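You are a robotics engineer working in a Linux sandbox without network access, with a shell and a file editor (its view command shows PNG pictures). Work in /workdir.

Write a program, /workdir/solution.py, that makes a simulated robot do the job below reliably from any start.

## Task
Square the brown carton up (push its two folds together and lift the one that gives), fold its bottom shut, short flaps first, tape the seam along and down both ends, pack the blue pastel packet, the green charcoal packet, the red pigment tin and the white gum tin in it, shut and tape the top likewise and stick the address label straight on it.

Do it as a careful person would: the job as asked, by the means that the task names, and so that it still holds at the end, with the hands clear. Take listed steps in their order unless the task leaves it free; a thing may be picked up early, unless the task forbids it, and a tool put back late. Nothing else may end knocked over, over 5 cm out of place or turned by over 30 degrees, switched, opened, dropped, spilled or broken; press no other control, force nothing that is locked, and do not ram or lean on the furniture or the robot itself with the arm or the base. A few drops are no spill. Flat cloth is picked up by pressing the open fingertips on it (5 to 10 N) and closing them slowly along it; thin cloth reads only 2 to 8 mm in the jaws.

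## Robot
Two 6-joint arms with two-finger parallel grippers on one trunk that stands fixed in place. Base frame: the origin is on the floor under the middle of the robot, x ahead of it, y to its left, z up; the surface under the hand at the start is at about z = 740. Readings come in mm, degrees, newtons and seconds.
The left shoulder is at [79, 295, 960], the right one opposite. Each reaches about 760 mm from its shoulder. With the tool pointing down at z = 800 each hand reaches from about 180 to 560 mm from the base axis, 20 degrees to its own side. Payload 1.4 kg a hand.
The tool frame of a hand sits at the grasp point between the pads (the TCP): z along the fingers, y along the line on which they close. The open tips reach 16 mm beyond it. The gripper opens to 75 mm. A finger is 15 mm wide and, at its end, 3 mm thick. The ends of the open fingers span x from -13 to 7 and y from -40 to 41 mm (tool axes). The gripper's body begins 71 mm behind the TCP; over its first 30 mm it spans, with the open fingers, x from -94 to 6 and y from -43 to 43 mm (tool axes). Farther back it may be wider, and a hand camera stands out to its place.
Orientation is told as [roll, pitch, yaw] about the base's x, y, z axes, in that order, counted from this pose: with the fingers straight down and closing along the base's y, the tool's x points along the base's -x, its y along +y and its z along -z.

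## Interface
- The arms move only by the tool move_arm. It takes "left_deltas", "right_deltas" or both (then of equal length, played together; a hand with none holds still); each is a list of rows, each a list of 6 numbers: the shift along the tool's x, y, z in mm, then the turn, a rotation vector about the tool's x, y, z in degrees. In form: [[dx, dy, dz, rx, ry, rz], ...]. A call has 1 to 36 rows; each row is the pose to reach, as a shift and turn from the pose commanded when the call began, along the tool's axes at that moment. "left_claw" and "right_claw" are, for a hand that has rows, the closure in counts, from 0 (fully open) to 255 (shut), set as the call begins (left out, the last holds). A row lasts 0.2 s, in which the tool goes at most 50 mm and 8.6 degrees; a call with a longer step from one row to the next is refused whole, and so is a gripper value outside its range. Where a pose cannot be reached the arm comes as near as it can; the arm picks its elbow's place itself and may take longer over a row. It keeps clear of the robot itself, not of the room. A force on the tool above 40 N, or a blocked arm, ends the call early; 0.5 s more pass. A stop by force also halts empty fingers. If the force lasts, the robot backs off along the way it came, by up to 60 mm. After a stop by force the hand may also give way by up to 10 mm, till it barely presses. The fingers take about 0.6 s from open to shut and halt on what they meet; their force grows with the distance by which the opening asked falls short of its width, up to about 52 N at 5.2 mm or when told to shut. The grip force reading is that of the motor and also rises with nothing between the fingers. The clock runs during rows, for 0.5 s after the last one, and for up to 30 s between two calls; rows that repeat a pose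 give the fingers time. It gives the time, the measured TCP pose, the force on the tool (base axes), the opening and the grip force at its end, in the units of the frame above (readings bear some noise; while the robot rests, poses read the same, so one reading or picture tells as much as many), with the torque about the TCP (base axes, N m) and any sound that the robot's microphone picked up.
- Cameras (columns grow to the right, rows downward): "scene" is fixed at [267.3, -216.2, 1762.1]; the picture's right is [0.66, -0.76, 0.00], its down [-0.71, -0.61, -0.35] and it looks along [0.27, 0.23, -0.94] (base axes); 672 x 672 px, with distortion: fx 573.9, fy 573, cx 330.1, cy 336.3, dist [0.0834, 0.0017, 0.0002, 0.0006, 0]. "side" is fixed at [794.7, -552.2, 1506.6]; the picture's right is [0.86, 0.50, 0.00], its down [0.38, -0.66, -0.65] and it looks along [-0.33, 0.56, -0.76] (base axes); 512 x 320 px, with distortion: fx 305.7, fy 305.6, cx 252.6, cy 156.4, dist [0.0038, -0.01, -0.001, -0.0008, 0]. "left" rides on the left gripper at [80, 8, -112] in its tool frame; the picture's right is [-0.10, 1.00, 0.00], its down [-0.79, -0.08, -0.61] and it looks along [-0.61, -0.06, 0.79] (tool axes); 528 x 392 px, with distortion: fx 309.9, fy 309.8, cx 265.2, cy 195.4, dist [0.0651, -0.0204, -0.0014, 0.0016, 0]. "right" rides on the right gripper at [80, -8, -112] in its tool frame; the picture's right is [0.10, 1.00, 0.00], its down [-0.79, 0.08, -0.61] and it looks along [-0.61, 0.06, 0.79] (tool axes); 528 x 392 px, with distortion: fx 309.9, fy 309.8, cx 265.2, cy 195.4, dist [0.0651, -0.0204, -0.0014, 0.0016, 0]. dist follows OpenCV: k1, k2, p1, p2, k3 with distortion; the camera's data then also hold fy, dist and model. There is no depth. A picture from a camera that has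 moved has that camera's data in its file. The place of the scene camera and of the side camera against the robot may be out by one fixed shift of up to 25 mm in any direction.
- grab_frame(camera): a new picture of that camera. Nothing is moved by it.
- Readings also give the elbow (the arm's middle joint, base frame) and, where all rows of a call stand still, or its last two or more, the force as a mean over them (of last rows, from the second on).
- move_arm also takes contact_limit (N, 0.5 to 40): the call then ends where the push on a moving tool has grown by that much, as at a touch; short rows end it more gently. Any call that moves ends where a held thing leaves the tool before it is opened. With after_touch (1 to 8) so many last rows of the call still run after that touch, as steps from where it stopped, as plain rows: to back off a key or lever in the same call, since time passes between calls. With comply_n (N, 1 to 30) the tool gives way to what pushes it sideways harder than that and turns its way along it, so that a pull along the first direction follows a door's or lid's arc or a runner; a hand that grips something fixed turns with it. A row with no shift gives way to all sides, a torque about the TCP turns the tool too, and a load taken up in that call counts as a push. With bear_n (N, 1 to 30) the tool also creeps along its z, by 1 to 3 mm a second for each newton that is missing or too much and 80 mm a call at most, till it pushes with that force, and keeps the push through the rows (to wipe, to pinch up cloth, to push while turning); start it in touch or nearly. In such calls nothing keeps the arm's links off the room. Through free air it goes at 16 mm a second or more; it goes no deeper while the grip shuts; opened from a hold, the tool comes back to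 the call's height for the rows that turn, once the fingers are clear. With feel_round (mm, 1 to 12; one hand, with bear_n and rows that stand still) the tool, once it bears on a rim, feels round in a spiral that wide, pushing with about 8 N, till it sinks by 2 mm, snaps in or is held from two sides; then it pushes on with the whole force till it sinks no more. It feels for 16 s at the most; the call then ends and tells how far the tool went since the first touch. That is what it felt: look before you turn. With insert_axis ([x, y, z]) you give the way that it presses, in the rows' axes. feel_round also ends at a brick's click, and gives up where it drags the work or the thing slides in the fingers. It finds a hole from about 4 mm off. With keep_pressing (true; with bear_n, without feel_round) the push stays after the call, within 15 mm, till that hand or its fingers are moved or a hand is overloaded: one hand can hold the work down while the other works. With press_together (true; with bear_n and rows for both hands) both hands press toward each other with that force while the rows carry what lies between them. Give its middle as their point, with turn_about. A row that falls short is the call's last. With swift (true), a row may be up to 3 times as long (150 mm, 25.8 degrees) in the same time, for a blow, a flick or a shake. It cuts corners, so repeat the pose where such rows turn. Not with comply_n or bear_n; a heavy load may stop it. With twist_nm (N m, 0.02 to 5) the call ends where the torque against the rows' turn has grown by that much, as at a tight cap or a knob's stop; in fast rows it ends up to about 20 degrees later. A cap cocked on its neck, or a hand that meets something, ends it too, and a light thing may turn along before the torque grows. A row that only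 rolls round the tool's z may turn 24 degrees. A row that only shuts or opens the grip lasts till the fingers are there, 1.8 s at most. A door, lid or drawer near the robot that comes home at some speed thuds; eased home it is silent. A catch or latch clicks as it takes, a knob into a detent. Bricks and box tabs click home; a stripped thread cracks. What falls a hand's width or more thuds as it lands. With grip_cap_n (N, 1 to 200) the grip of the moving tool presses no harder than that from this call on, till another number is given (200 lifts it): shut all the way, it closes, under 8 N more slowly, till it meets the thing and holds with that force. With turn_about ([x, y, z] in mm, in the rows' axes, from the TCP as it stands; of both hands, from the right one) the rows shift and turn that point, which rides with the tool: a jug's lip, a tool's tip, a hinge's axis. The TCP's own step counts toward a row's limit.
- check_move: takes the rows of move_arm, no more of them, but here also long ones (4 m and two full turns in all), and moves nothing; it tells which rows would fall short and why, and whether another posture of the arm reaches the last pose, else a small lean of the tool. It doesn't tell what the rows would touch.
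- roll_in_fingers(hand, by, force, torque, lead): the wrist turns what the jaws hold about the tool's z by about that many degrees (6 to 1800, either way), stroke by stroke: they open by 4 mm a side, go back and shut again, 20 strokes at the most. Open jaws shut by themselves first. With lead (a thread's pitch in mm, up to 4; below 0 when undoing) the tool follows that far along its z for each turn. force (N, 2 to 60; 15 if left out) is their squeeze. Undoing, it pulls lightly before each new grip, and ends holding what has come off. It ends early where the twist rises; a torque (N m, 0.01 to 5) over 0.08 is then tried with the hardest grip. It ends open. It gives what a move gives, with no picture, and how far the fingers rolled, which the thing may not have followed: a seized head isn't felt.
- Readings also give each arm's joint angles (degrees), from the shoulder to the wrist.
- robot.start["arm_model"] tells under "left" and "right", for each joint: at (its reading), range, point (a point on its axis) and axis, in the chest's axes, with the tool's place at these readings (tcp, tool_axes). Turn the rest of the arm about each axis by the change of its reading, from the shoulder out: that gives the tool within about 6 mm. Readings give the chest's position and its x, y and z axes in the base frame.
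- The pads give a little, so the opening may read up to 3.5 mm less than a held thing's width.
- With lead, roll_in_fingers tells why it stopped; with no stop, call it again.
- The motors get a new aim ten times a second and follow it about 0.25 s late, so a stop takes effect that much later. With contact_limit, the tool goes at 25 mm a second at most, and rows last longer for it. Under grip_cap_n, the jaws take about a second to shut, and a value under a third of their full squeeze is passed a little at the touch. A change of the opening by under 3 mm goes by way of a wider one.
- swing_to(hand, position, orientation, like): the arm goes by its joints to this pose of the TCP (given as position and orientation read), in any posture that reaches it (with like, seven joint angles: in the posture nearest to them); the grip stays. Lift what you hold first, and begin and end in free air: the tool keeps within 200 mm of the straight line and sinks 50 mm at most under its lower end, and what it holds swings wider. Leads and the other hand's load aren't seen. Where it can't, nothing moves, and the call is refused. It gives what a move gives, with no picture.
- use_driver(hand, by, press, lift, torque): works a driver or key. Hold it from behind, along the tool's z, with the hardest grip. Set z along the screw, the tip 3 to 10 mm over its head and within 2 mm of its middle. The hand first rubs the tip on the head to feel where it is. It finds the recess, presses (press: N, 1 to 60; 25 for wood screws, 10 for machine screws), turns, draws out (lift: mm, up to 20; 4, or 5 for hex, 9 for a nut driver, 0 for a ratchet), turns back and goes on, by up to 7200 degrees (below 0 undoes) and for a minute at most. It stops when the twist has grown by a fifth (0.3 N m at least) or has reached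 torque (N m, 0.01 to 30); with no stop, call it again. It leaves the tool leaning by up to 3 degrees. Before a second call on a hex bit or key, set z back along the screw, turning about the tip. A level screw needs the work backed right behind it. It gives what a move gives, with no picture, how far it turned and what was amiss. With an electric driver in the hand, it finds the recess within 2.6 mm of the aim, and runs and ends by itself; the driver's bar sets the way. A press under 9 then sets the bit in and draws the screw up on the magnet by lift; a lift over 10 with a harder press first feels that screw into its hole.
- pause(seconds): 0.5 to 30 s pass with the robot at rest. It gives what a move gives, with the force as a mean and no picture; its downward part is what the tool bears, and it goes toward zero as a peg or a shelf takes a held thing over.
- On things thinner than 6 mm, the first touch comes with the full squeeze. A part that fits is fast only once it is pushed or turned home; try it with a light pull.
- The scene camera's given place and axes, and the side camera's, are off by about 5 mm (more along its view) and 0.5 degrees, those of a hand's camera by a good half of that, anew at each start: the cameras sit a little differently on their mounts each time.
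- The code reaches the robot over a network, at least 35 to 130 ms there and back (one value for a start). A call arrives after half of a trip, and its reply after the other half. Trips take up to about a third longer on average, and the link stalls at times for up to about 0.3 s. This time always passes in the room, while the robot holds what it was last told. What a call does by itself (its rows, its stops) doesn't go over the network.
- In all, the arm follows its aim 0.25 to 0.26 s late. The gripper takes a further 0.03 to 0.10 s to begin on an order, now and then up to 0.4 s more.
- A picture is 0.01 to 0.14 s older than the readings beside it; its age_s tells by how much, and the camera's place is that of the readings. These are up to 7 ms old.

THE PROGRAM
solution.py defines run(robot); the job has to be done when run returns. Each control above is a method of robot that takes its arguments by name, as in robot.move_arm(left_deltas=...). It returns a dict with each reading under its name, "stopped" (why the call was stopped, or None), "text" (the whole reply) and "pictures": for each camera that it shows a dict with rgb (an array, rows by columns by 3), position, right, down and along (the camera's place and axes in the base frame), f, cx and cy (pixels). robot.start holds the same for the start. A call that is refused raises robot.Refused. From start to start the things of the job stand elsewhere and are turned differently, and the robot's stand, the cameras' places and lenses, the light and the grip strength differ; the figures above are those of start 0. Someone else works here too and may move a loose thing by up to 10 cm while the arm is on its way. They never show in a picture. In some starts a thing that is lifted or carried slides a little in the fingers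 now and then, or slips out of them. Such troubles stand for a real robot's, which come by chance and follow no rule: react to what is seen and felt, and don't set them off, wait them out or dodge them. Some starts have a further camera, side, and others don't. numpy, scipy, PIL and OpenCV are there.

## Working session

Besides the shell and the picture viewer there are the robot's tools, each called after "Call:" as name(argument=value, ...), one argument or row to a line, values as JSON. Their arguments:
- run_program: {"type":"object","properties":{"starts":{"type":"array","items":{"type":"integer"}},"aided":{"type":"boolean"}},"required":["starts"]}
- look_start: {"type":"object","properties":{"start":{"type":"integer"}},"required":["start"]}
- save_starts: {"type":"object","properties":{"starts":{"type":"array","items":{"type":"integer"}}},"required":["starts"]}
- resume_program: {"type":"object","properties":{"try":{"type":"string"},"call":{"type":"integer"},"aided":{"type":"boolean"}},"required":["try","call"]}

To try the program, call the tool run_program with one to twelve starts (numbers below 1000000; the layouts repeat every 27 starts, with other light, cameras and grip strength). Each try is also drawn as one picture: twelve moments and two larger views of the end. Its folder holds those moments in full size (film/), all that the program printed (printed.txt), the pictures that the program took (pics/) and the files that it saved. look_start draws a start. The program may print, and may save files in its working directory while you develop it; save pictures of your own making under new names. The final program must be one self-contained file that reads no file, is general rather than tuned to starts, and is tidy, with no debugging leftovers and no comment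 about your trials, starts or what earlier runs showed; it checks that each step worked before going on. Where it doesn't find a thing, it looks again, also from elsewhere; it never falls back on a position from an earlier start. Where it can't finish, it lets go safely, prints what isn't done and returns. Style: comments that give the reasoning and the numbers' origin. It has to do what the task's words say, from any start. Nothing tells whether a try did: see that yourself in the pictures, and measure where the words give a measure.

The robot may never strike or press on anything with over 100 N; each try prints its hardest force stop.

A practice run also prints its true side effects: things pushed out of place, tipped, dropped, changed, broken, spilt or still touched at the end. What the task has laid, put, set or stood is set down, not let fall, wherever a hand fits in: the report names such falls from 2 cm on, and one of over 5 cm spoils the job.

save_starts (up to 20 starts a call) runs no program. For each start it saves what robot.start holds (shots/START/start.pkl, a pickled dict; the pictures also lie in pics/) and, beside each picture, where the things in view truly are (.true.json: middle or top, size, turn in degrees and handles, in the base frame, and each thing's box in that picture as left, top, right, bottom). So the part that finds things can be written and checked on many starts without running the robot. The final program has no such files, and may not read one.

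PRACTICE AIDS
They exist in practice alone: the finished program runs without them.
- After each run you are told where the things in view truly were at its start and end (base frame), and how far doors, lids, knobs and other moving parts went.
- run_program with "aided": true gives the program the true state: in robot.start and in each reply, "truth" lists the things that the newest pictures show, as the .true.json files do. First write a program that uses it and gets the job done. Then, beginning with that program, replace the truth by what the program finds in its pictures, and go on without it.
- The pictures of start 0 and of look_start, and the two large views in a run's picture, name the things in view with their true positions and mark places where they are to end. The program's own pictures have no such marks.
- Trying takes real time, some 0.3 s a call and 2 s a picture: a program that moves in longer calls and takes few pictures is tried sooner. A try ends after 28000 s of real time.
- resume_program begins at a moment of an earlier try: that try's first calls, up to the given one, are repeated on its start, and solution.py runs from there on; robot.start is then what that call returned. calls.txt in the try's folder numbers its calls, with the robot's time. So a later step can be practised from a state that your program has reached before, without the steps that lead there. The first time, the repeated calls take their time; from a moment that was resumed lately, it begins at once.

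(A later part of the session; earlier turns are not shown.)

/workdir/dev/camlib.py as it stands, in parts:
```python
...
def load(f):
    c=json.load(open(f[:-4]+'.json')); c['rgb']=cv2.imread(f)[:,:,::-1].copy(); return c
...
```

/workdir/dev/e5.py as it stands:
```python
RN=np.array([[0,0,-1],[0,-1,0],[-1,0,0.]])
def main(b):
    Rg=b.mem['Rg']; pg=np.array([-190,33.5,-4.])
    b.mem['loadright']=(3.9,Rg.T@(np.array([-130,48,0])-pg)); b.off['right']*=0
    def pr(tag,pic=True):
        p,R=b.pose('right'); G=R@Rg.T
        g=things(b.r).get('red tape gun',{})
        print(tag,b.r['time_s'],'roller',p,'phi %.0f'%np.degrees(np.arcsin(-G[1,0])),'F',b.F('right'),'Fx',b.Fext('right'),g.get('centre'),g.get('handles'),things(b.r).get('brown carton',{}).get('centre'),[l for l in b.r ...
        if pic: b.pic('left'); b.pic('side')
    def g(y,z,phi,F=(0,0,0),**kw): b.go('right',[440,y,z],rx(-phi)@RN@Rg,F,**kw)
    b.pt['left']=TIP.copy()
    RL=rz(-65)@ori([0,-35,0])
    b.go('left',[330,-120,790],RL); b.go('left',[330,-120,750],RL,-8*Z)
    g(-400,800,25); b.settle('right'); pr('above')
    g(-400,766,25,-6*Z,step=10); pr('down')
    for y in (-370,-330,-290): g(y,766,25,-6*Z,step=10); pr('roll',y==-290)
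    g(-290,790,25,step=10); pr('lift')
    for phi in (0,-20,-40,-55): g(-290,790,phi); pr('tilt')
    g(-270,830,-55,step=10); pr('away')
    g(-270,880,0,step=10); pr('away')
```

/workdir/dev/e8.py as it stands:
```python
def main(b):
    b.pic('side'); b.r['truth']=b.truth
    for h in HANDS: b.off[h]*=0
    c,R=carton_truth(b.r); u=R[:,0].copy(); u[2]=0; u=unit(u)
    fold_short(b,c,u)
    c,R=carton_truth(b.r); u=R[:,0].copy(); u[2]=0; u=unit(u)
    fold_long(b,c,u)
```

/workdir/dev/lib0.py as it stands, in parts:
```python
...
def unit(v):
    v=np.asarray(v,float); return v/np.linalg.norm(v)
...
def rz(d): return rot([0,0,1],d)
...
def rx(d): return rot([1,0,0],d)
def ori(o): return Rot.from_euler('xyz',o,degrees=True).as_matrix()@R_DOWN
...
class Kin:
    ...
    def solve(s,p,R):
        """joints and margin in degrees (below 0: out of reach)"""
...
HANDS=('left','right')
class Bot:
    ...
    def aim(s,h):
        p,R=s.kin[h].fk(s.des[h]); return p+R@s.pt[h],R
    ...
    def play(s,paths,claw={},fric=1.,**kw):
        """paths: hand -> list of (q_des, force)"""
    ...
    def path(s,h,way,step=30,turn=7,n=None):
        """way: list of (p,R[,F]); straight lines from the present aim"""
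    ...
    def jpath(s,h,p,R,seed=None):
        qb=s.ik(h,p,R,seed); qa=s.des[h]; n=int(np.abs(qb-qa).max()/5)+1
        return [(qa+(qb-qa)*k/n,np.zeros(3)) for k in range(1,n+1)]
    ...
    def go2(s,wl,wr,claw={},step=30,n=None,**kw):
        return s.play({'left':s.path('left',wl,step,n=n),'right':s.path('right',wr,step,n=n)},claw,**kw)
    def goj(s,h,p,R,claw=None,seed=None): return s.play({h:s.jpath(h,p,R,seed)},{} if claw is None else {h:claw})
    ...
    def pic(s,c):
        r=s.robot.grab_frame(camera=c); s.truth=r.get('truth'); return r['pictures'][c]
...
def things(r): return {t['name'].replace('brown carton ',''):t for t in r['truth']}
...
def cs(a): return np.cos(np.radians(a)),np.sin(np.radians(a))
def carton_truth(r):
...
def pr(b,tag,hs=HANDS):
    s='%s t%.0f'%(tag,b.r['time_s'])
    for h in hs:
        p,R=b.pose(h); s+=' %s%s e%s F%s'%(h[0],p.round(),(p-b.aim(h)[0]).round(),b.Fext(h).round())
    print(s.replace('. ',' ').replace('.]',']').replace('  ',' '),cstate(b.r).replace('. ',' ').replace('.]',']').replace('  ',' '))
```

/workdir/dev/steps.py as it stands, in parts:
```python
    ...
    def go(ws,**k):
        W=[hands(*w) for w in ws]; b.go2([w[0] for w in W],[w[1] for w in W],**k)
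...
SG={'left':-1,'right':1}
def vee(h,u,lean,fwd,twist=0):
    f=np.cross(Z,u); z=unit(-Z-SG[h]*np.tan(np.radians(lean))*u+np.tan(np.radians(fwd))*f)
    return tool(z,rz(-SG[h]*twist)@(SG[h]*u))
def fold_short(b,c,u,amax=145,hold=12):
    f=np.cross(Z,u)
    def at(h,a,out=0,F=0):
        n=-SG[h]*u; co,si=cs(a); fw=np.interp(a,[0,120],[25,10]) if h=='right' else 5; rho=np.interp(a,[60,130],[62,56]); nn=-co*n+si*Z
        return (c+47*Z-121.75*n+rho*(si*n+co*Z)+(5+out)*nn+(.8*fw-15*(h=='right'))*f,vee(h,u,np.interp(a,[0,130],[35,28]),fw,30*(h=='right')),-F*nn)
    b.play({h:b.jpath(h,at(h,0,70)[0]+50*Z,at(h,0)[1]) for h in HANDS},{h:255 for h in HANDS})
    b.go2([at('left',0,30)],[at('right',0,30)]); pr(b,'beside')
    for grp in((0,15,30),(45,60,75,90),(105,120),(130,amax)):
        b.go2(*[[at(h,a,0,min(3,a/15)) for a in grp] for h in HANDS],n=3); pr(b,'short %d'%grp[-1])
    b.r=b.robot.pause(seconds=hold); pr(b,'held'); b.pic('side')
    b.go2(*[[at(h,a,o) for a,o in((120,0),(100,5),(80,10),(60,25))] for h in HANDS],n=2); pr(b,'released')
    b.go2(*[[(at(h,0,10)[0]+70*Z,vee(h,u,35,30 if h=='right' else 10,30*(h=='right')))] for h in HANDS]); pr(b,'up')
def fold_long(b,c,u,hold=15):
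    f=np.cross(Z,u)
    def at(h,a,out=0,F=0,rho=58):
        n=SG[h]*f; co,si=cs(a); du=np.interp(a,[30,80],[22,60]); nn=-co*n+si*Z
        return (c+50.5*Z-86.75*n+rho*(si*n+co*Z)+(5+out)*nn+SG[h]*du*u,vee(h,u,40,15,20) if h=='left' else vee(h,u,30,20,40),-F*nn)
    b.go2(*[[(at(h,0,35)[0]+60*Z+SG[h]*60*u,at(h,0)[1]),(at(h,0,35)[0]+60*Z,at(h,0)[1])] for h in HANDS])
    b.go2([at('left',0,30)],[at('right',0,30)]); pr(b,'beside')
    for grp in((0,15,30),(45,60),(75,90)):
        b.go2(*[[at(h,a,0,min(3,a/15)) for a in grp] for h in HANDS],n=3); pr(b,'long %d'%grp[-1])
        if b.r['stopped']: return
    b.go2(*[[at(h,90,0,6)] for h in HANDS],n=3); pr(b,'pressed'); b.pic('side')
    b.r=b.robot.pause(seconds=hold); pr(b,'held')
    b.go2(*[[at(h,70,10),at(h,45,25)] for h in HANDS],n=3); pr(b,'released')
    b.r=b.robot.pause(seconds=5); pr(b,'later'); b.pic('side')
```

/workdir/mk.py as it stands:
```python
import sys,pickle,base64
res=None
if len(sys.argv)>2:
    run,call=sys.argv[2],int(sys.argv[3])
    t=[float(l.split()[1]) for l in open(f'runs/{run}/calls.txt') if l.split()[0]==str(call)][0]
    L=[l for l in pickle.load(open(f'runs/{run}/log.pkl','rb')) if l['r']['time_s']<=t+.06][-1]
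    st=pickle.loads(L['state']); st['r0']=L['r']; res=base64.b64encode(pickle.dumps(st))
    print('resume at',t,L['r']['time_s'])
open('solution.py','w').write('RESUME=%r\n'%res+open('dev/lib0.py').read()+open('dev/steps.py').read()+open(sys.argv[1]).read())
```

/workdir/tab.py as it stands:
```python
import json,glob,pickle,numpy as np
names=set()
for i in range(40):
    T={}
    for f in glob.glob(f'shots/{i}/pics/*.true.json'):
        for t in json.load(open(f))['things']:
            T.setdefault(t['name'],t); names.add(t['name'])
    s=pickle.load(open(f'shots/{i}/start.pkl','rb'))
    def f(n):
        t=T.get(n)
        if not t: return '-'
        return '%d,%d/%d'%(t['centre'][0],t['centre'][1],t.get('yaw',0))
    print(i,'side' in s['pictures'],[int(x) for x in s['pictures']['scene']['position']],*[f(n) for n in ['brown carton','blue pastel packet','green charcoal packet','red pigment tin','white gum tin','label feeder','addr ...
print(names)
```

Call:
resume_program(
  try="013_start6",
  call=27,
  aided=true,
)

```text
start 6: the program ran to its end; ended at 119 s after 22 calls; force stops 0; side effects: none; picture: runs/015_start6/film.png
truly, at the start (base frame, mm): brown carton middle [455.0, -65.0, 742.0], turned -90.0 degrees; blue pastel packet middle [427.0, 185.0, 752.0], turned 106.0 degrees; brown carton inside top [410.0, -65.0, 828.0], turned -90.0 degrees; green charcoal packet middle [335.0, 150.0, 751.0], turned -94.0 degrees; red pigment tin middle [531.0, 276.0, 761.0], turned -90.0 degrees; white gum tin middle [603.0, 266.0, 758.0], turned -108.0 degrees; address label middle [620.0, 155.0, 815.0], turned -90.0 degrees; brown carton left bottom flap middle [365.0, -30.0, 749.0], turned to 0.0 degrees (shut 90.0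, open 0.0); brown carton front bottom flap middle [361.0, -65.0, 742.0], turned to 0.0 degrees (shut 90.0, open 0.0); brown carton back bottom flap middle [361.0, -235.0, 752.0], turned to 0.0 degrees (shut 90.0, open 0.0); brown carton left wall middle [455.0, -30.0, 749.0], turned to 2.0 degrees (shut 90.0, open 0.0); brown carton right bottom flap middle [365.0, -270.0, 745.0], turned to -0.0 degrees (shut 90.0, open 0.0); brown carton back wall middle [455.0, -235.0, 752.0], turned to 178.0 degrees (shut 90.0, open 0.0); label feeder middle [646.0, 155.0, 777.0], turned -90.0 degrees; brown carton right wall middle [455.0, -270.0, 745.0], turned to 2.0 degrees (shut 90.0, open 0.0); brown carton left top flap middle [545.0, -30.0, 749.0], turned to 0.0 degrees (shut 90.0, open 0.0)
truly, at the end (base frame, mm): brown carton middle [381.0, -145.0, 876.0], turned -41.0 degrees; blue pastel packet middle [427.0, 185.0, 752.0], turned 106.0 degrees; brown carton inside top [438.0, -79.0, 921.0], turned -41.0 degrees; green charcoal packet middle [335.0, 150.0, 751.0], turned -94.0 degrees; red pigment tin middle [531.0, 276.0, 761.0], turned -90.0 degrees; white gum tin middle [603.0, 266.0, 758.0], turned -108.0 degrees; address label middle [620.0, 155.0, 815.0], turned -90.0 degrees; brown carton front bottom flap middle [385.0, -140.0, 970.0], turned to 8.1 degrees (shut 90.0, open 0.0); brown carton back bottom flap middle [480.0, -41.0, 958.0], turned to 44.6 degrees (shut 90.0, open 0.0); brown carton left bottom flap middle [380.0, -31.0, 925.0], turned to 87.8 degrees (shut 90.0, open 0.0); brown carton right bottom flap middle [500.0, -132.0, 924.0], turned to 89.2 degrees (shut 90.0, open 0.0); brown carton back wall middle [500.0, -18.0, 876.0], turned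 to 92.3 degrees (shut 90.0, open 0.0); brown carton left wall middle [348.0, -1.0, 876.0], turned to 87.7 degrees (shut 90.0, open 0.0); brown carton right wall middle [532.0, -161.0, 876.0], turned to 87.7 degrees (shut 90.0, open 0.0); brown carton front top flap middle [380.0, -145.0, 783.0], turned to -0.3 degrees (shut 90.0, open 0.0); brown carton back top flap middle [499.0, -19.0, 783.0], turned to 0.8 degrees (shut 90.0, open 0.0)
truly, parts that move: brown carton left bottom flap turns from 90 (shut) to 0 (open) degrees: 0 at the start, 0 to 136.5 on the way, 87.8 at the end; brown carton front bottom flap turns from 90 (shut) to 0 (open) degrees: 0 at the start, 0 to 19.2 on the way, 8.1 at the end; brown carton back bottom flap turns from 90 (shut) to 0 (open) degrees: 0 at the start, 0 to 76.9 on the way, 44.6 at the end; brown carton left wall turns from 90 (shut) to 0 (open) degrees: 2 at the start, 2 to 89.2 on the way, 87.7 at the end; brown carton right bottom flap turns from 90 (shut) to 0 (open) degrees: -0 at the start, -1.3 to 142.3 on the way, 89.2 at the end; brown carton back wall turns from 90 (shut) to 0 (open) degrees: 178 at the start, 90.8 to 178 on the way, 92.3 at the end; brown carton right wall turns from 90 (shut) to 0 (open) degrees: 2 at the start, 2 to 89.2 on the way, 87.7 at the end; brown carton left top flap turns from 90 (shut) to 0 (open) degrees: 0 at the start, 0 to 0.8 on the way, 0.8 at the end
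-4 12 -3] F[ 2 -4 -8] r[ 445 -174 932] e[17 -8 4] F[ -1  3 -10] c [ 408 -106 877] u [ 38 -93 -0] v [ -0  -0 -100] lbf=85 lw=88 rbf=95 rw=88
short 120 t65 l[391 -36 901] e[5 4 1] F[ 1 -1 -8] r[ 437 -173 901] e[9 2 2] F[ 0 -3 -3] c [ 408 -106 877] u [ 38 -93 -0] v [ -0  -0 -100] lbf=111 lw=88 rbf=124 rw=88
short 145 t67 l[379 -27 880] e[-1 -1 -0] F[-1 2 -1] r[ 436 -185 882] e[2 4 2] F[ 1 -3 -3] c [ 408 -106 876] u [ 38 -93  0] v [ -0  -0 -100] lbf=135 lw=88 rbf=142 rw=88
held t80 l[380 -26 880] e[-0 0 -1] F[-1 2 -0] r[ 437 -184 882] e[2 5 2] F[ 1 -3 -4] c [ 408 -106 876] u [ 38 -93  0] v [ -0  -0 -100] lbf=136 lw=88 rbf=142 rw=88
released t82 l[381 -29 976] e[-0 -1 -4] F[-2 3 7] r[ 438 -185 978] e[-1 -1 -3] F[-1 -2 7] c [ 408 -106 876] u [ 38 -93  0] v [ -0  -0 -100] lbf=83 lw=88 rbf=86 rw=88
up t84 l[ 361  20 1056] e[ 0 -1 1] F[-2 3 4] r[ 467 -234 1053] e[ 2 -2 -3] F[-1 -0 3] c [ 408 -106 876] u [ 38 -93  0] v [ -0  -0 -100] lbf=83 lw=88 rbf=86 rw=88
UNREACHABLE left [ 517.6  -37.3 1045. ] [ -2.7 -41.3 -46.1] [33.6 49.7 21.8 68.3 79.2 -9.5] 15
beside t87 l[510 -34 985] e[-3 5 0] F[ 1 -2 -1] r[ 300 -174 982] e[-4 -2 -3] F[ 2 2 -5] c [ 408 -106 876] u [ 37 -93  0] v [  0  0 -100] lbf=83 lw=88 rbf=86 rw=88
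long 30 t90 l[475 -51 981] e[17 11 1] F[-4 -3 -1] r[ 348 -158 977] e[-11 -9 -3] F[ 4 4 -5] c [ 417 -102 876] u [ 40 -92 -0] v [  0  0 -100] bbf=25 btf=3 fbf=15 ftf=-2 lbf=83 lw=89 rbf=86 rw=89
long 60 t92 l[462 -35 977] e[34 14 17] F[-5 -4 -5] r[ 363 -161 960] e[-26  1 -1] F[ 6 1 -2] c [423 -88 876] u [ 59 -81  0] v [ -0  -0 -100] bbf=31 fbf=16 lbf=84 lw=89 rbf=86 rw=89
long 90 t94 l[457 -31 968] e[44 8 36] F[-5 -3 -6] r[ 378 -171 936] e[-26  1  4] F[ 5 2 -9] c [430 -79 876] u [ 67 -75 -0] v [  0  0 -100] bbf=42 fbf=18 ftf=-3 lbf=86 lw=89 rbf=88 rw=89
pressed t95 l[447 -28 958] e[35 11 26] F[-3 -3 -8] r[ 381 -173 931] e[-23 -1 -1] F[ 4  1 -10] c [431 -77 876] u [ 68 -74 -0] v [  0  0 -100] bbf=54 fbf=19 ftf=-3 lbf=87 lw=89 rbf=88 rw=89
held t111 l[421 -27 940] e[ 9 12 8] F[-0 -3 -7] r[ 385 -171 930] e[-19  1 -2] F[ 3 1 -9] c [435 -75 876] u [ 68 -74 -0] v [ -0  -0 -100] bbf=77 fbf=18 ftf=-4 lbf=89 lw=89 rbf=89 rw=89
released t112 l[459 -52 990] e[ 2 -3 1] F[-2 2 2] r[ 362 -162 994] e[ 3 -1 4] F[-0 2 -6] c [440 -81 876] u [ 75 -67  0] v [  0  0 -100] bbf=45 fbf=8 lbf=88 lw=88 rbf=89 rw=88
later t118 l[457 -50 987] e[-1 -1 -2] F[-1 1 1] r[ 359 -163 992] e[-0 -2 3] F[-0 1 -4] c [440 -81 876] u [ 75 -67  0] v [  0  0 -100] bbf=45 fbf=8 lbf=88 lw=88 rbf=89 rw=88
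```

```bash
cd /workdir
python3 - <<'E'
s=open('/workdir/dev/steps.py').read()
s=s.replace("amax=145,hold=12","amax=160,hold=2")
s=s.replace("vee(h,u,np.interp(a,[0,130],[35,28]),fw,30*(h=='right'))","vee(h,u,np.interp(a,[0,120,155],[35,28,17]),fw,np.interp(a,[60,140],[30,10])*(h=='right'))")
s=s.replace("(105,120),(130,amax)):","(105,120),(135,145),(amax,)):")
s=s.replace("for a,o in((120,0),(100,5),(80,10),(60,25))","for a,o in((140,0),(120,0),(100,5),(80,10),(60,25))")
s=s.replace("def fold_long(b,c,u,hold=15)","def fold_long(b,c,u,hold=2)").replace("F=0,rho=58):","F=0,rho=66):").replace("du=np.interp(a,[30,80],[22,60])","du=np.interp(a,[45,85],[20,55])")
s=s.replace("    b.r=b.robot.pause(seconds=5); pr(b,'later'); b.pic('side')\n","    b.pic('side')\n")
open('/workdir/dev/steps.py','w').write(s)
E
python3 mk.py dev/e8.py 013_start6 27
```

```text
resume at 53.7 53.7
```

Call:
resume_program(
  try="013_start6",
  call=27,
  aided=true,
)

```text
start 6: the program ran to its end; ended at 92 s after 22 calls; force stops 0; side effects: none; picture: runs/016_start6/film.png
truly, at the start (base frame, mm): brown carton middle [455.0, -65.0, 742.0], turned -90.0 degrees; blue pastel packet middle [427.0, 185.0, 752.0], turned 106.0 degrees; brown carton inside top [410.0, -65.0, 828.0], turned -90.0 degrees; green charcoal packet middle [335.0, 150.0, 751.0], turned -94.0 degrees; red pigment tin middle [531.0, 276.0, 761.0], turned -90.0 degrees; white gum tin middle [603.0, 266.0, 758.0], turned -108.0 degrees; address label middle [620.0, 155.0, 815.0], turned -90.0 degrees; brown carton left bottom flap middle [365.0, -30.0, 749.0], turned to 0.0 degrees (shut 90.0, open 0.0); brown carton front bottom flap middle [361.0, -65.0, 742.0], turned to 0.0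 degrees (shut 90.0, open 0.0); brown carton back bottom flap middle [361.0, -235.0, 752.0], turned to 0.0 degrees (shut 90.0, open 0.0); brown carton left wall middle [455.0, -30.0, 749.0], turned to 2.0 degrees (shut 90.0, open 0.0); brown carton right bottom flap middle [365.0, -270.0, 745.0], turned to -0.0 degrees (shut 90.0, open 0.0); brown carton back wall middle [455.0, -235.0, 752.0], turned to 178.0 degrees (shut 90.0, open 0.0); label feeder middle [646.0, 155.0, 777.0], turned -90.0 degrees; brown carton right wall middle [455.0, -270.0, 745.0], turned to 2.0 degrees (shut 90.0, open 0.0); brown carton left top flap middle [545.0, -30.0, 749.0], turned to 0.0 degrees (shut 90.0, open 0.0)
truly, at the end (base frame, mm): brown carton middle [403.0, -121.0, 876.0], turned -46.0 degrees; blue pastel packet middle [427.0, 185.0, 752.0], turned 106.0 degrees; brown carton inside top [466.0, -61.0, 921.0], turned -46.0 degrees; green charcoal packet middle [335.0, 150.0, 751.0], turned -94.0 degrees; red pigment tin middle [531.0, 276.0, 761.0], turned -90.0 degrees; white gum tin middle [603.0, 266.0, 758.0], turned -108.0 degrees; address label middle [620.0, 155.0, 815.0], turned -90.0 degrees; brown carton front bottom flap middle [407.0, -117.0, 970.0], turned to 6.6 degrees (shut 90.0, open 0.0); brown carton back bottom flap middle [518.0, -18.0, 966.0], turned to 26.7 degrees (shut 90.0, open 0.0); brown carton left bottom flap middle [412.0, -7.0, 922.0], turned to 91.8 degrees (shut 90.0, open 0.0); brown carton right bottom flap middle [524.0, -118.0, 921.0], turned to 92.4 degrees (shut 90.0, open 0.0); brown carton left wall middle [383.0, 25.0, 876.0], turned to 87.7 degrees (shut 90.0, open 0.0); brown carton back wall middle [532.0, -5.0, 876.0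], turned to 92.3 degrees (shut 90.0, open 0.0); brown carton right wall middle [553.0, -150.0, 876.0], turned to 87.7 degrees (shut 90.0, open 0.0); brown carton front top flap middle [403.0, -121.0, 783.0], turned to -0.8 degrees (shut 90.0, open 0.0); brown carton left top flap middle [384.0, 24.0, 787.0], turned to 0.8 degrees (shut 90.0, open 0.0)
truly, parts that move: brown carton left bottom flap turns from 90 (shut) to 0 (open) degrees: 0 at the start, 0 to 150.9 on the way, 91.8 at the end; brown carton front bottom flap turns from 90 (shut) to 0 (open) degrees: 0 at the start, 0 to 19.6 on the way, 6.6 at the end; brown carton back bottom flap turns from 90 (shut) to 0 (open) degrees: 0 at the start, 0 to 51.6 on the way, 26.7 at the end; brown carton left wall turns from 90 (shut) to 0 (open) degrees: 2 at the start, 2 to 88.2 on the way, 87.7 at the end; brown carton right bottom flap turns from 90 (shut) to 0 (open) degrees: -0 at the start, -1.3 to 159.5 on the way, 92.4 at the end; brown carton back wall turns from 90 (shut) to 0 (open) degrees: 178 at the start, 91.8 to 178 on the way, 92.3 at the end; brown carton right wall turns from 90 (shut) to 0 (open) degrees: 2 at the start, 2 to 88.2 on the way, 87.7 at the end; brown carton left top flap turns from 90 (shut) to 0 (open) degrees: 0 at the start, 0 to 0.8 on the way, 0.8 at the end
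hort 90 t63 l[385 -36 925] e[-4 12 -3] F[ 2 -4 -9] r[ 445 -174 933] e[17 -8 4] F[ -0  3 -11] c [ 407 -105 877] u [ 38 -93  0] v [ -0  -0 -100] lbf=86 lw=88 rbf=94 rw=88
short 120 t65 l[391 -37 901] e[5 4 1] F[ 1 -0 -8] r[ 436 -174 899] e[ 7 1 -0] F[ 1 -2 -6] c [ 407 -105 877] u [ 38 -93  0] v [ -0  -0 -100] lbf=111 lw=88 rbf=125 rw=88
short 145 t67 l[381 -25 880] e[ 1 1 -1] F[-2 3 -1] r[ 434 -190 879] e[ 0 -1 -2] F[ 2 -2 -3] c [ 407 -105 877] u [ 38 -93  0] v [ -0  -0 -100] lbf=137 lw=88 rbf=148 rw=88
short 160 t68 l[379 -14 876] e[4 1 3] F[-1 3 -5] r[ 440 -200 873] e[1 1 1] F[ 3 -3 -6] c [ 407 -105 877] u [ 38 -93  0] v [ -0  -0 -100] lbf=147 lw=88 rbf=159 rw=88
held t71 l[377 -11 874] e[2 3 1] F[-1 3 -5] r[ 440 -200 873] e[1 1 0] F[ 2 -3 -6] c [ 408 -105 877] u [ 38 -93 -0] v [  0  0 -100] lbf=151 lw=88 rbf=160 rw=88
released t74 l[380 -30 978] e[-1 -2 -2] F[-2 3 6] r[ 441 -185 980] e[ 2 -0 -0] F[-1 -1 3] c [ 408 -105 877] u [ 37 -93  0] v [  0  0 -100] lbf=87 lw=88 rbf=93 rw=88
up t76 l[ 362  22 1054] e[ 1 1 -1] F[-1 2 4] r[ 464 -233 1054] e[-1 -1 -1] F[-0 -0 2] c [ 408 -105 877] u [ 37 -93  0] v [  0  0 -100] lbf=87 lw=88 rbf=93 rw=88
UNREACHABLE left [ 518.   -39.2 1053. ] [ -2.7 -41.3 -46.3] [33.7 53.  13.8 73.1 79.1 -9.6] 45
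beside t80 l[511 -37 996] e[-2 4 3] F[ 1 -2 -1] r[ 300 -171 988] e[-2 -2 -5] F[ 1 2 -5] c [ 408 -105 876] u [ 37 -93 -0] v [ -0  -0 -100] lbf=87 lw=88 rbf=93 rw=88
long 30 t82 l[472 -54 986] e[18 11 -1] F[-4 -2 -0] r[ 345 -152 983] e[-16 -7 -4] F[ 5 3 -4] c [ 414 -100 876] u [ 40 -92  0] v [ -0  -0 -100] bbf=23 btf=2 fbf=15 lbf=87 lw=88 rbf=93 rw=88
long 60 t84 l[450 -51 969] e[24 11 4] F[-5 -3 -2] r[ 360 -150 958] e[-30 -2 -6] F[6 0 1] c [427 -89 876] u [ 50 -87  0] v [  0  0 -100] bbf=52 btf=3 fbf=20 ftf=-2 lbf=87 lw=88 rbf=93 rw=88
long 90 t86 l[406 -38 920] e[ -1  8 -12] F[ 0 -1 -2] r[ 404 -161 931] e[-5 3 -1] F[ 1 -0 -4] c [467 -63 876] u [ 69 -73 -0] v [ -0  0 -100] bbf=27 fbf=8 lbf=91 lw=88 rbf=92 rw=88
pressed t87 l[403 -34 914] e[ -4 12 -18] F[-1 0 -2] r[ 404 -164 926] e[-5 -0 -6] F[ 1 0 -7] c [467 -63 876] u [ 69 -73 -0] v [ -0  0 -100] bbf=27 fbf=9 lbf=98 lw=88 rbf=92 rw=88
held t90 l[403 -34 913] e[ -4 12 -19] F[-1 0 -2] r[ 404 -164 926] e[-5 -0 -6] F[ 1 0 -7] c [467 -63 876] u [ 69 -73 -0] v [ -0  0 -100] bbf=27 fbf=9 lbf=98 lw=88 rbf=92 rw=88
released t92 l[456 -64 994] e[-2 -1 -0] F[-1 2 2] r[ 360 -147 997] e[ 2 -1 3] F[-0 1 -4] c [467 -63 876] u [ 69 -72 -0] v [ -0  0 -100] bbf=27 fbf=7 lbf=92 lw=88 rbf=92 rw=88
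```

```bash
cd /workdir && cat > dev/e9.py <<'E'
def main(b):
    b.pic('side'); b.r['truth']=b.truth
    for h in HANDS: b.off[h]*=0
    c,R=carton_truth(b.r); u=R[:,0].copy(); u[2]=0; u=unit(u); f=np.cross(Z,u)
    def at(h,a,out=0,F=0):
        n=-SG[h]*u; co,si=cs(a); fw=np.interp(a,[0,120],[25,10]) if h=='right' else 5; rho=np.interp(a,[60,130],[62,56]); nn=-co*n+si*Z
        return (c+47*Z-121.75*n+rho*(si*n+co*Z)+(5+out)*nn+(.8*fw-15*(h=='right'))*f,vee(h,u,np.interp(a,[0,120,155],[35,28,17]),fw,np.interp(a,[60,140],[30,10])*(h=='right')),-F*nn)
    b.play({h:b.jpath(h,at(h,0,70)[0]+50*Z,at(h,0)[1]) for h in HANDS},{h:255 for h in HANDS})
    b.go2([at('left',0,30)],[at('right',0,30)]); pr(b,'beside')
    b.go2(*[[at(h,a,0,min(4,a/10)) for a in (0,15,30,45,60,75,90,105,115)] for h in HANDS],n=2); pr(b,'in')
    for k in range(4):
        b.go2(*[[at(h,a,o) for a,o in((100,0),(80,5),(60,10))] for h in HANDS],n=2); pr(b,'released')
        b.go2(*[[at(h,a,0,F) for a,F in((80,0),(100,3),(115,4))] for h in HANDS],n=2); pr(b,'in')
    b.go2(*[[at(h,a,o) for a,o in((100,0),(80,5),(60,10))] for h in HANDS],n=2); pr(b,'released')
    b.r=b.robot.pause(seconds=20); pr(b,'later')
E
python3 mk.py dev/e9.py 013_start6 27
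```

```text
resume at 53.7 53.7
```

Call:
resume_program(
  try="013_start6",
  call=27,
  aided=true,
)

```text
start 6: the program ran to its end; ended at 100 s after 14 calls; force stops 0; side effects: none; picture: runs/017_start6/film.png
truly, at the start (base frame, mm): brown carton middle [455.0, -65.0, 742.0], turned -90.0 degrees; blue pastel packet middle [427.0, 185.0, 752.0], turned 106.0 degrees; brown carton inside top [410.0, -65.0, 828.0], turned -90.0 degrees; green charcoal packet middle [335.0, 150.0, 751.0], turned -94.0 degrees; red pigment tin middle [531.0, 276.0, 761.0], turned -90.0 degrees; white gum tin middle [603.0, 266.0, 758.0], turned -108.0 degrees; address label middle [620.0, 155.0, 815.0], turned -90.0 degrees; brown carton left bottom flap middle [365.0, -30.0, 749.0], turned to 0.0 degrees (shut 90.0, open 0.0); brown carton front bottom flap middle [361.0, -65.0, 742.0], turned to 0.0 degrees (shut 90.0, open 0.0); brown carton back bottom flap middle [361.0, -235.0, 752.0], turned to 0.0 degrees (shut 90.0, open 0.0); brown carton left wall middle [455.0, -30.0, 749.0], turned to 2.0 degrees (shut 90.0, open 0.0); brown carton right bottom flap middle [365.0, -270.0, 745.0], turned to -0.0 degrees (shut 90.0, open 0.0); brown carton back wall middle [455.0, -235.0, 752.0], turned to 178.0 degrees (shut 90.0, open 0.0); label feeder middle [646.0, 155.0, 777.0], turned -90.0 degrees; brown carton right wall middle [455.0, -270.0, 745.0], turned to 2.0 degrees (shut 90.0, open 0.0); brown carton left top flap middle [545.0, -30.0, 749.0], turned to 0.0 degrees (shut 90.0, open 0.0)
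truly, at the end (base frame, mm): brown carton middle [328.0, -138.0, 876.0], turned -67.0 degrees; blue pastel packet middle [427.0, 185.0, 752.0], turned 106.0 degrees; brown carton inside top [408.0, -104.0, 921.0], turned -67.0 degrees; green charcoal packet middle [335.0, 150.0, 751.0], turned -94.0 degrees; red pigment tin middle [531.0, 276.0, 761.0], turned -90.0 degrees; white gum tin middle [603.0, 266.0, 758.0], turned -108.0 degrees; address label middle [620.0, 155.0, 815.0], turned -90.0 degrees; brown carton right bottom flap middle [441.0, -181.0, 936.0], turned to 72.6 degrees (shut 90.0, open 0.0); brown carton left bottom flap middle [376.0, -31.0, 941.0], turned to 65.2 degrees (shut 90.0, open 0.0); brown carton right wall middle [456.0, -219.0, 876.0], turned to 87.8 degrees (shut 90.0, open 0.0); brown carton front bottom flap middle [328.0, -138.0, 970.0], turned to 0.5 degrees (shut 90.0, open 0.0); brown carton back bottom flap middle [490.0, -77.0, 970.0], turned to 0.5 degrees (shut 90.0, open 0.0); brown carton left wall middle [362.0, 5.0, 876.0], turned to 87.8 degrees (shut 90.0, open 0.0); brown carton back wall middle [490.0, -76.0, 876.0], turned to 92.2 degrees (shut 90.0, open 0.0); brown carton right top flap middle [456.0, -220.0, 787.0], turned to -0.0 degrees (shut 90.0, open 0.0); brown carton left top flap middle [362.0, 5.0, 787.0], turned to 0.8 degrees (shut 90.0, open 0.0)
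truly, parts that move: brown carton left bottom flap turns from 90 (shut) to 0 (open) degrees: 0 at the start, 0 to 114.8 on the way, 65.2 at the end; brown carton front bottom flap turns from 90 (shut) to 0 (open) degrees: 0 at the start, 0 to 0.5 on the way, 0.5 at the end; brown carton back bottom flap turns from 90 (shut) to 0 (open) degrees: 0 at the start, 0 to 1.8 on the way, 0.5 at the end; brown carton left wall turns from 90 (shut) to 0 (open) degrees: 2 at the start, 2 to 88.1 on the way, 87.8 at the end; brown carton right bottom flap turns from 90 (shut) to 0 (open) degrees: -0 at the start, -1.3 to 125.5 on the way, 72.6 at the end; brown carton back wall turns from 90 (shut) to 0 (open) degrees: 178 at the start, 91.9 to 178 on the way, 92.2 at the end; brown carton right wall turns from 90 (shut) to 0 (open) degrees: 2 at the start, 2 to 88.1 on the way, 87.8 at the end; brown carton left top flap turns from 90 (shut) to 0 (open) degrees: 0 at the start, 0 to 0.8 on the way, 0.8 at the end
UNREACHABLE right [ 487.1 -287.5 1035.4] [ -4.  -39.9  84.6] [ -8.2  35.6  47.2  88.   50.  -90.3] 63
beside t58 l[352 43 983] e[-2 3 -2] F[ 3 -4 -7] r[ 470 -250 981] e[-2 -0 -4] F[ 1 0 -2] c [ 409 -108 876] u [ 38 -93  0] v [ -0  -0 -100] bbf=2 lw=88 rw=88
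in t62 l[388 -35 900] e[ 1 8 -3] F[ 1 -0 -7] r[ 434 -174 900] e[ 6 -1 -4] F[ 1 -2 -6] c [ 407 -104 877] u [ 38 -93  0] v [ -0  -0 -100] lbf=112 lw=88 rbf=125 rw=88
released t64 l[383 -35 962] e[-1 0 -5] F[-2 2 6] r[ 435 -178 965] e[-1 -0 -2] F[-1 -1 4] c [ 409 -108 876] u [ 38 -92  0] v [  0  0 -100] lbf=57 lw=88 rbf=76 rw=88
in t66 l[387 -39 899] e[ 0 4 -4] F[ 1 0 -7] r[ 428 -177 900] e[ 0 -5 -4] F[ 1 -1 -7] c [ 409 -108 876] u [ 38 -93  0] v [ -0  -0 -100] lbf=113 lw=88 rbf=124 rw=88
released t68 l[383 -35 962] e[-1 0 -6] F[-2 3 7] r[ 436 -178 962] e[-1 -1 -5] F[-1 -1 5] c [ 409 -108 876] u [ 38 -92  0] v [  0  0 -100] lbf=60 lw=88 rbf=68 rw=88
in t70 l[386 -36 898] e[-1 7 -6] F[ 1 0 -7] r[ 428 -178 899] e[ 0 -5 -4] F[ 1 -1 -8] c [ 409 -107 877] u [ 38 -93  0] v [ -0  -0 -100] lbf=115 lw=88 rbf=125 rw=88
released t72 l[384 -36 962] e[-0 -1 -5] F[-2 2 5] r[ 436 -179 962] e[-0 -1 -6] F[-1 -1 5] c [ 409 -108 876] u [ 38 -92  0] v [  0  0 -100] lbf=63 lw=88 rbf=70 rw=88
in t74 l[388 -37 899] e[ 1 6 -5] F[ 1 -0 -8] r[ 428 -178 900] e[-0 -5 -4] F[ 1 -1 -8] c [ 408 -107 876] u [ 38 -93  0] v [  0  0 -100] lbf=114 lw=88 rbf=125 rw=88
released t75 l[383 -34 964] e[-1 1 -3] F[-2 3 6] r[ 437 -178 962] e[ 1 -1 -6] F[-1 -1 5] c [ 409 -108 876] u [ 38 -92  0] v [  0  0 -100] lbf=64 lw=88 rbf=71 rw=88
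in t77 l[387 -36 898] e[ 0 7 -5] F[ 1 -0 -8] r[ 430 -177 899] e[ 2 -5 -5] F[ 1 -1 -8] c [ 409 -107 877] u [ 38 -92  0] v [ -0  -0 -100] lbf=115 lw=88 rbf=126 rw=88
released t79 l[382 -37 963] e[-2 -1 -4] F[-2 3 6] r[ 436 -178 963] e[-0 -0 -5] F[-1 -1 5] c [ 409 -107 877] u [ 38 -92  0] v [ -0  -0 -100] lbf=65 lw=88 rbf=73 rw=88
later t100 l[383 -36 968] e[-1 -1 1] F[-1 2 4] r[ 435 -179 964] e[-1 -1 -4] F[-1 -0 3] c [ 409 -107 877] u [ 38 -92  0] v [ -0  -0 -100] lbf=65 lw=88 rbf=73 rw=88
```

```bash
cd /workdir
python3 - <<'E'
s=open('/workdir/dev/steps.py').read()
s=s.replace("amax=160,hold=2","amax=175,hold=6").replace("np.interp(a,[0,120,155],[35,28,17])","np.interp(a,[0,120,165],[35,28,12])").replace("(135,145),(amax,)):","(135,150),(165,amax)):").replace("for a,o in((140,0),(120,0)","for a,o in((160,0),(140,0),(120,0)")
s=s.replace("def fold_long(b,c,u,hold=2)","def fold_long(b,c,u,hold=6)").replace("du=np.interp(a,[45,85],[20,55])","du=np.interp(a,[45,85],[15,50])").replace("min(3,a/15)) for a in grp] for h in HANDS],n=3); pr(b,'long","min(5,a/10)) for a in grp] for h in HANDS],n=3); pr(b,'long")
s=s.replace("(at(h,0,35)[0]+60*Z+SG[h]*60*u,at(h,0)[1]),(at(h,0,35)[0]+60*Z,at(h,0)[1])","(at(h,0,35)[0]+45*Z+SG[h]*100*u,at(h,0)[1]),(at(h,0,35)[0]+45*Z,at(h,0)[1])")
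s+='''RN=np.array([[0,0,-1],[0,-1,0],[-1,0,0.]])
TILT=8; PG=np.array([-192,33.5,-3.]); RG=ori([0,-TILT,0])@rz(180); COM=np.array([-130,48,0.])
def take_gun(b,G,yaw):
    h='right'; b.pt[h]=np.zeros(3); com=G+rz(yaw)@COM
    for y2 in np.arange(yaw,yaw+60):
        P=com+rz(y2)@(PG-COM); R=rz(y2)@RG
        if min(b.kin[h].solve(p,R)[1] for p in(P,P+100*Z))>3: break
    P0=G+rz(yaw)@PG; P0=P0+.3*(P-P0); print('gun turned by',y2-yaw)
    b.goj(h,P0+110*Z,R,claw=0); b.go(h,P0+45*Z); b.pic(h)
    b.go(h,P0,step=12); b.go(h,P,claw=255,step=4,hold=3); pr(b,'gun gripped %s'%b.r[h+'_opening'],[h])
    b.mem['load'+h]=(3.9,RG.T@(COM-PG))
    b.go(h,P+120*Z); b.pic(h); print(things(dict(truth=b.truth)).get('red tape gun'))
    b.pt[h]=RG.T@-PG
def gun(u,phi):
    """tool axes with the gun nose down, leaning phi toward the left"""
    return np.array([np.cross(Z,u),-u,Z]).T@rx(-phi)@RN@RG
def hold_seam(b,c,u,F=12):
    h='left'; R=vee(h,u,36,5); p=c-80*u+54*Z
    b.play({h:b.path(h,[(p+90*Z-20*u,R)])},{h:0}); b.pic(h)
    b.play({h:b.path(h,[(p+40*Z,R),(p+20*Z,R,-5*Z),(p,R,-F*Z)],n=3)}); pr(b,'seam held',[h])
'''
open('/workdir/dev/steps.py','w').write(s)
E
cat > dev/e8.py <<'E'
def frame(b):
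    b.pic('side'); b.r['truth']=b.truth
    c,R=carton_truth(b.r); u=R[:,0].copy(); u[2]=0
    return c,unit(u)
def main(b):
    for h in HANDS: b.off[h]*=0
    c,u=frame(b); fold_short(b,c,u)
    c,u=frame(b); fold_long(b,c,u)
    b.go2(*[[(b.aim(h)[0]+35*Z+SG[h]*110*u,)] for h in HANDS])
    c,u=frame(b); hold_seam(b,c,u)
    take_gun(b,np.array([424,-486,769.])+rz(10)@[141.5,-50.5,0],10)
    b.goj('right',c+200*u+40*Z,gun(u,0)); pr(b,'gun ready'); b.pic('left'); b.pic('side')
E
python3 tab.py | grep -c "^6 " ; python3 - <<'E'
import json,glob
for k in(6,33):
  for f in glob.glob(f'/workdir/shots/{k}/pics/*.true.json'):
    for t in json.load(open(f))['things']:
        if 'gun' in t['name']: print(k,f,t)
E
python3 mk.py dev/e8.py 013_start6 27
```

```text
1
resume at 53.7 53.7
```

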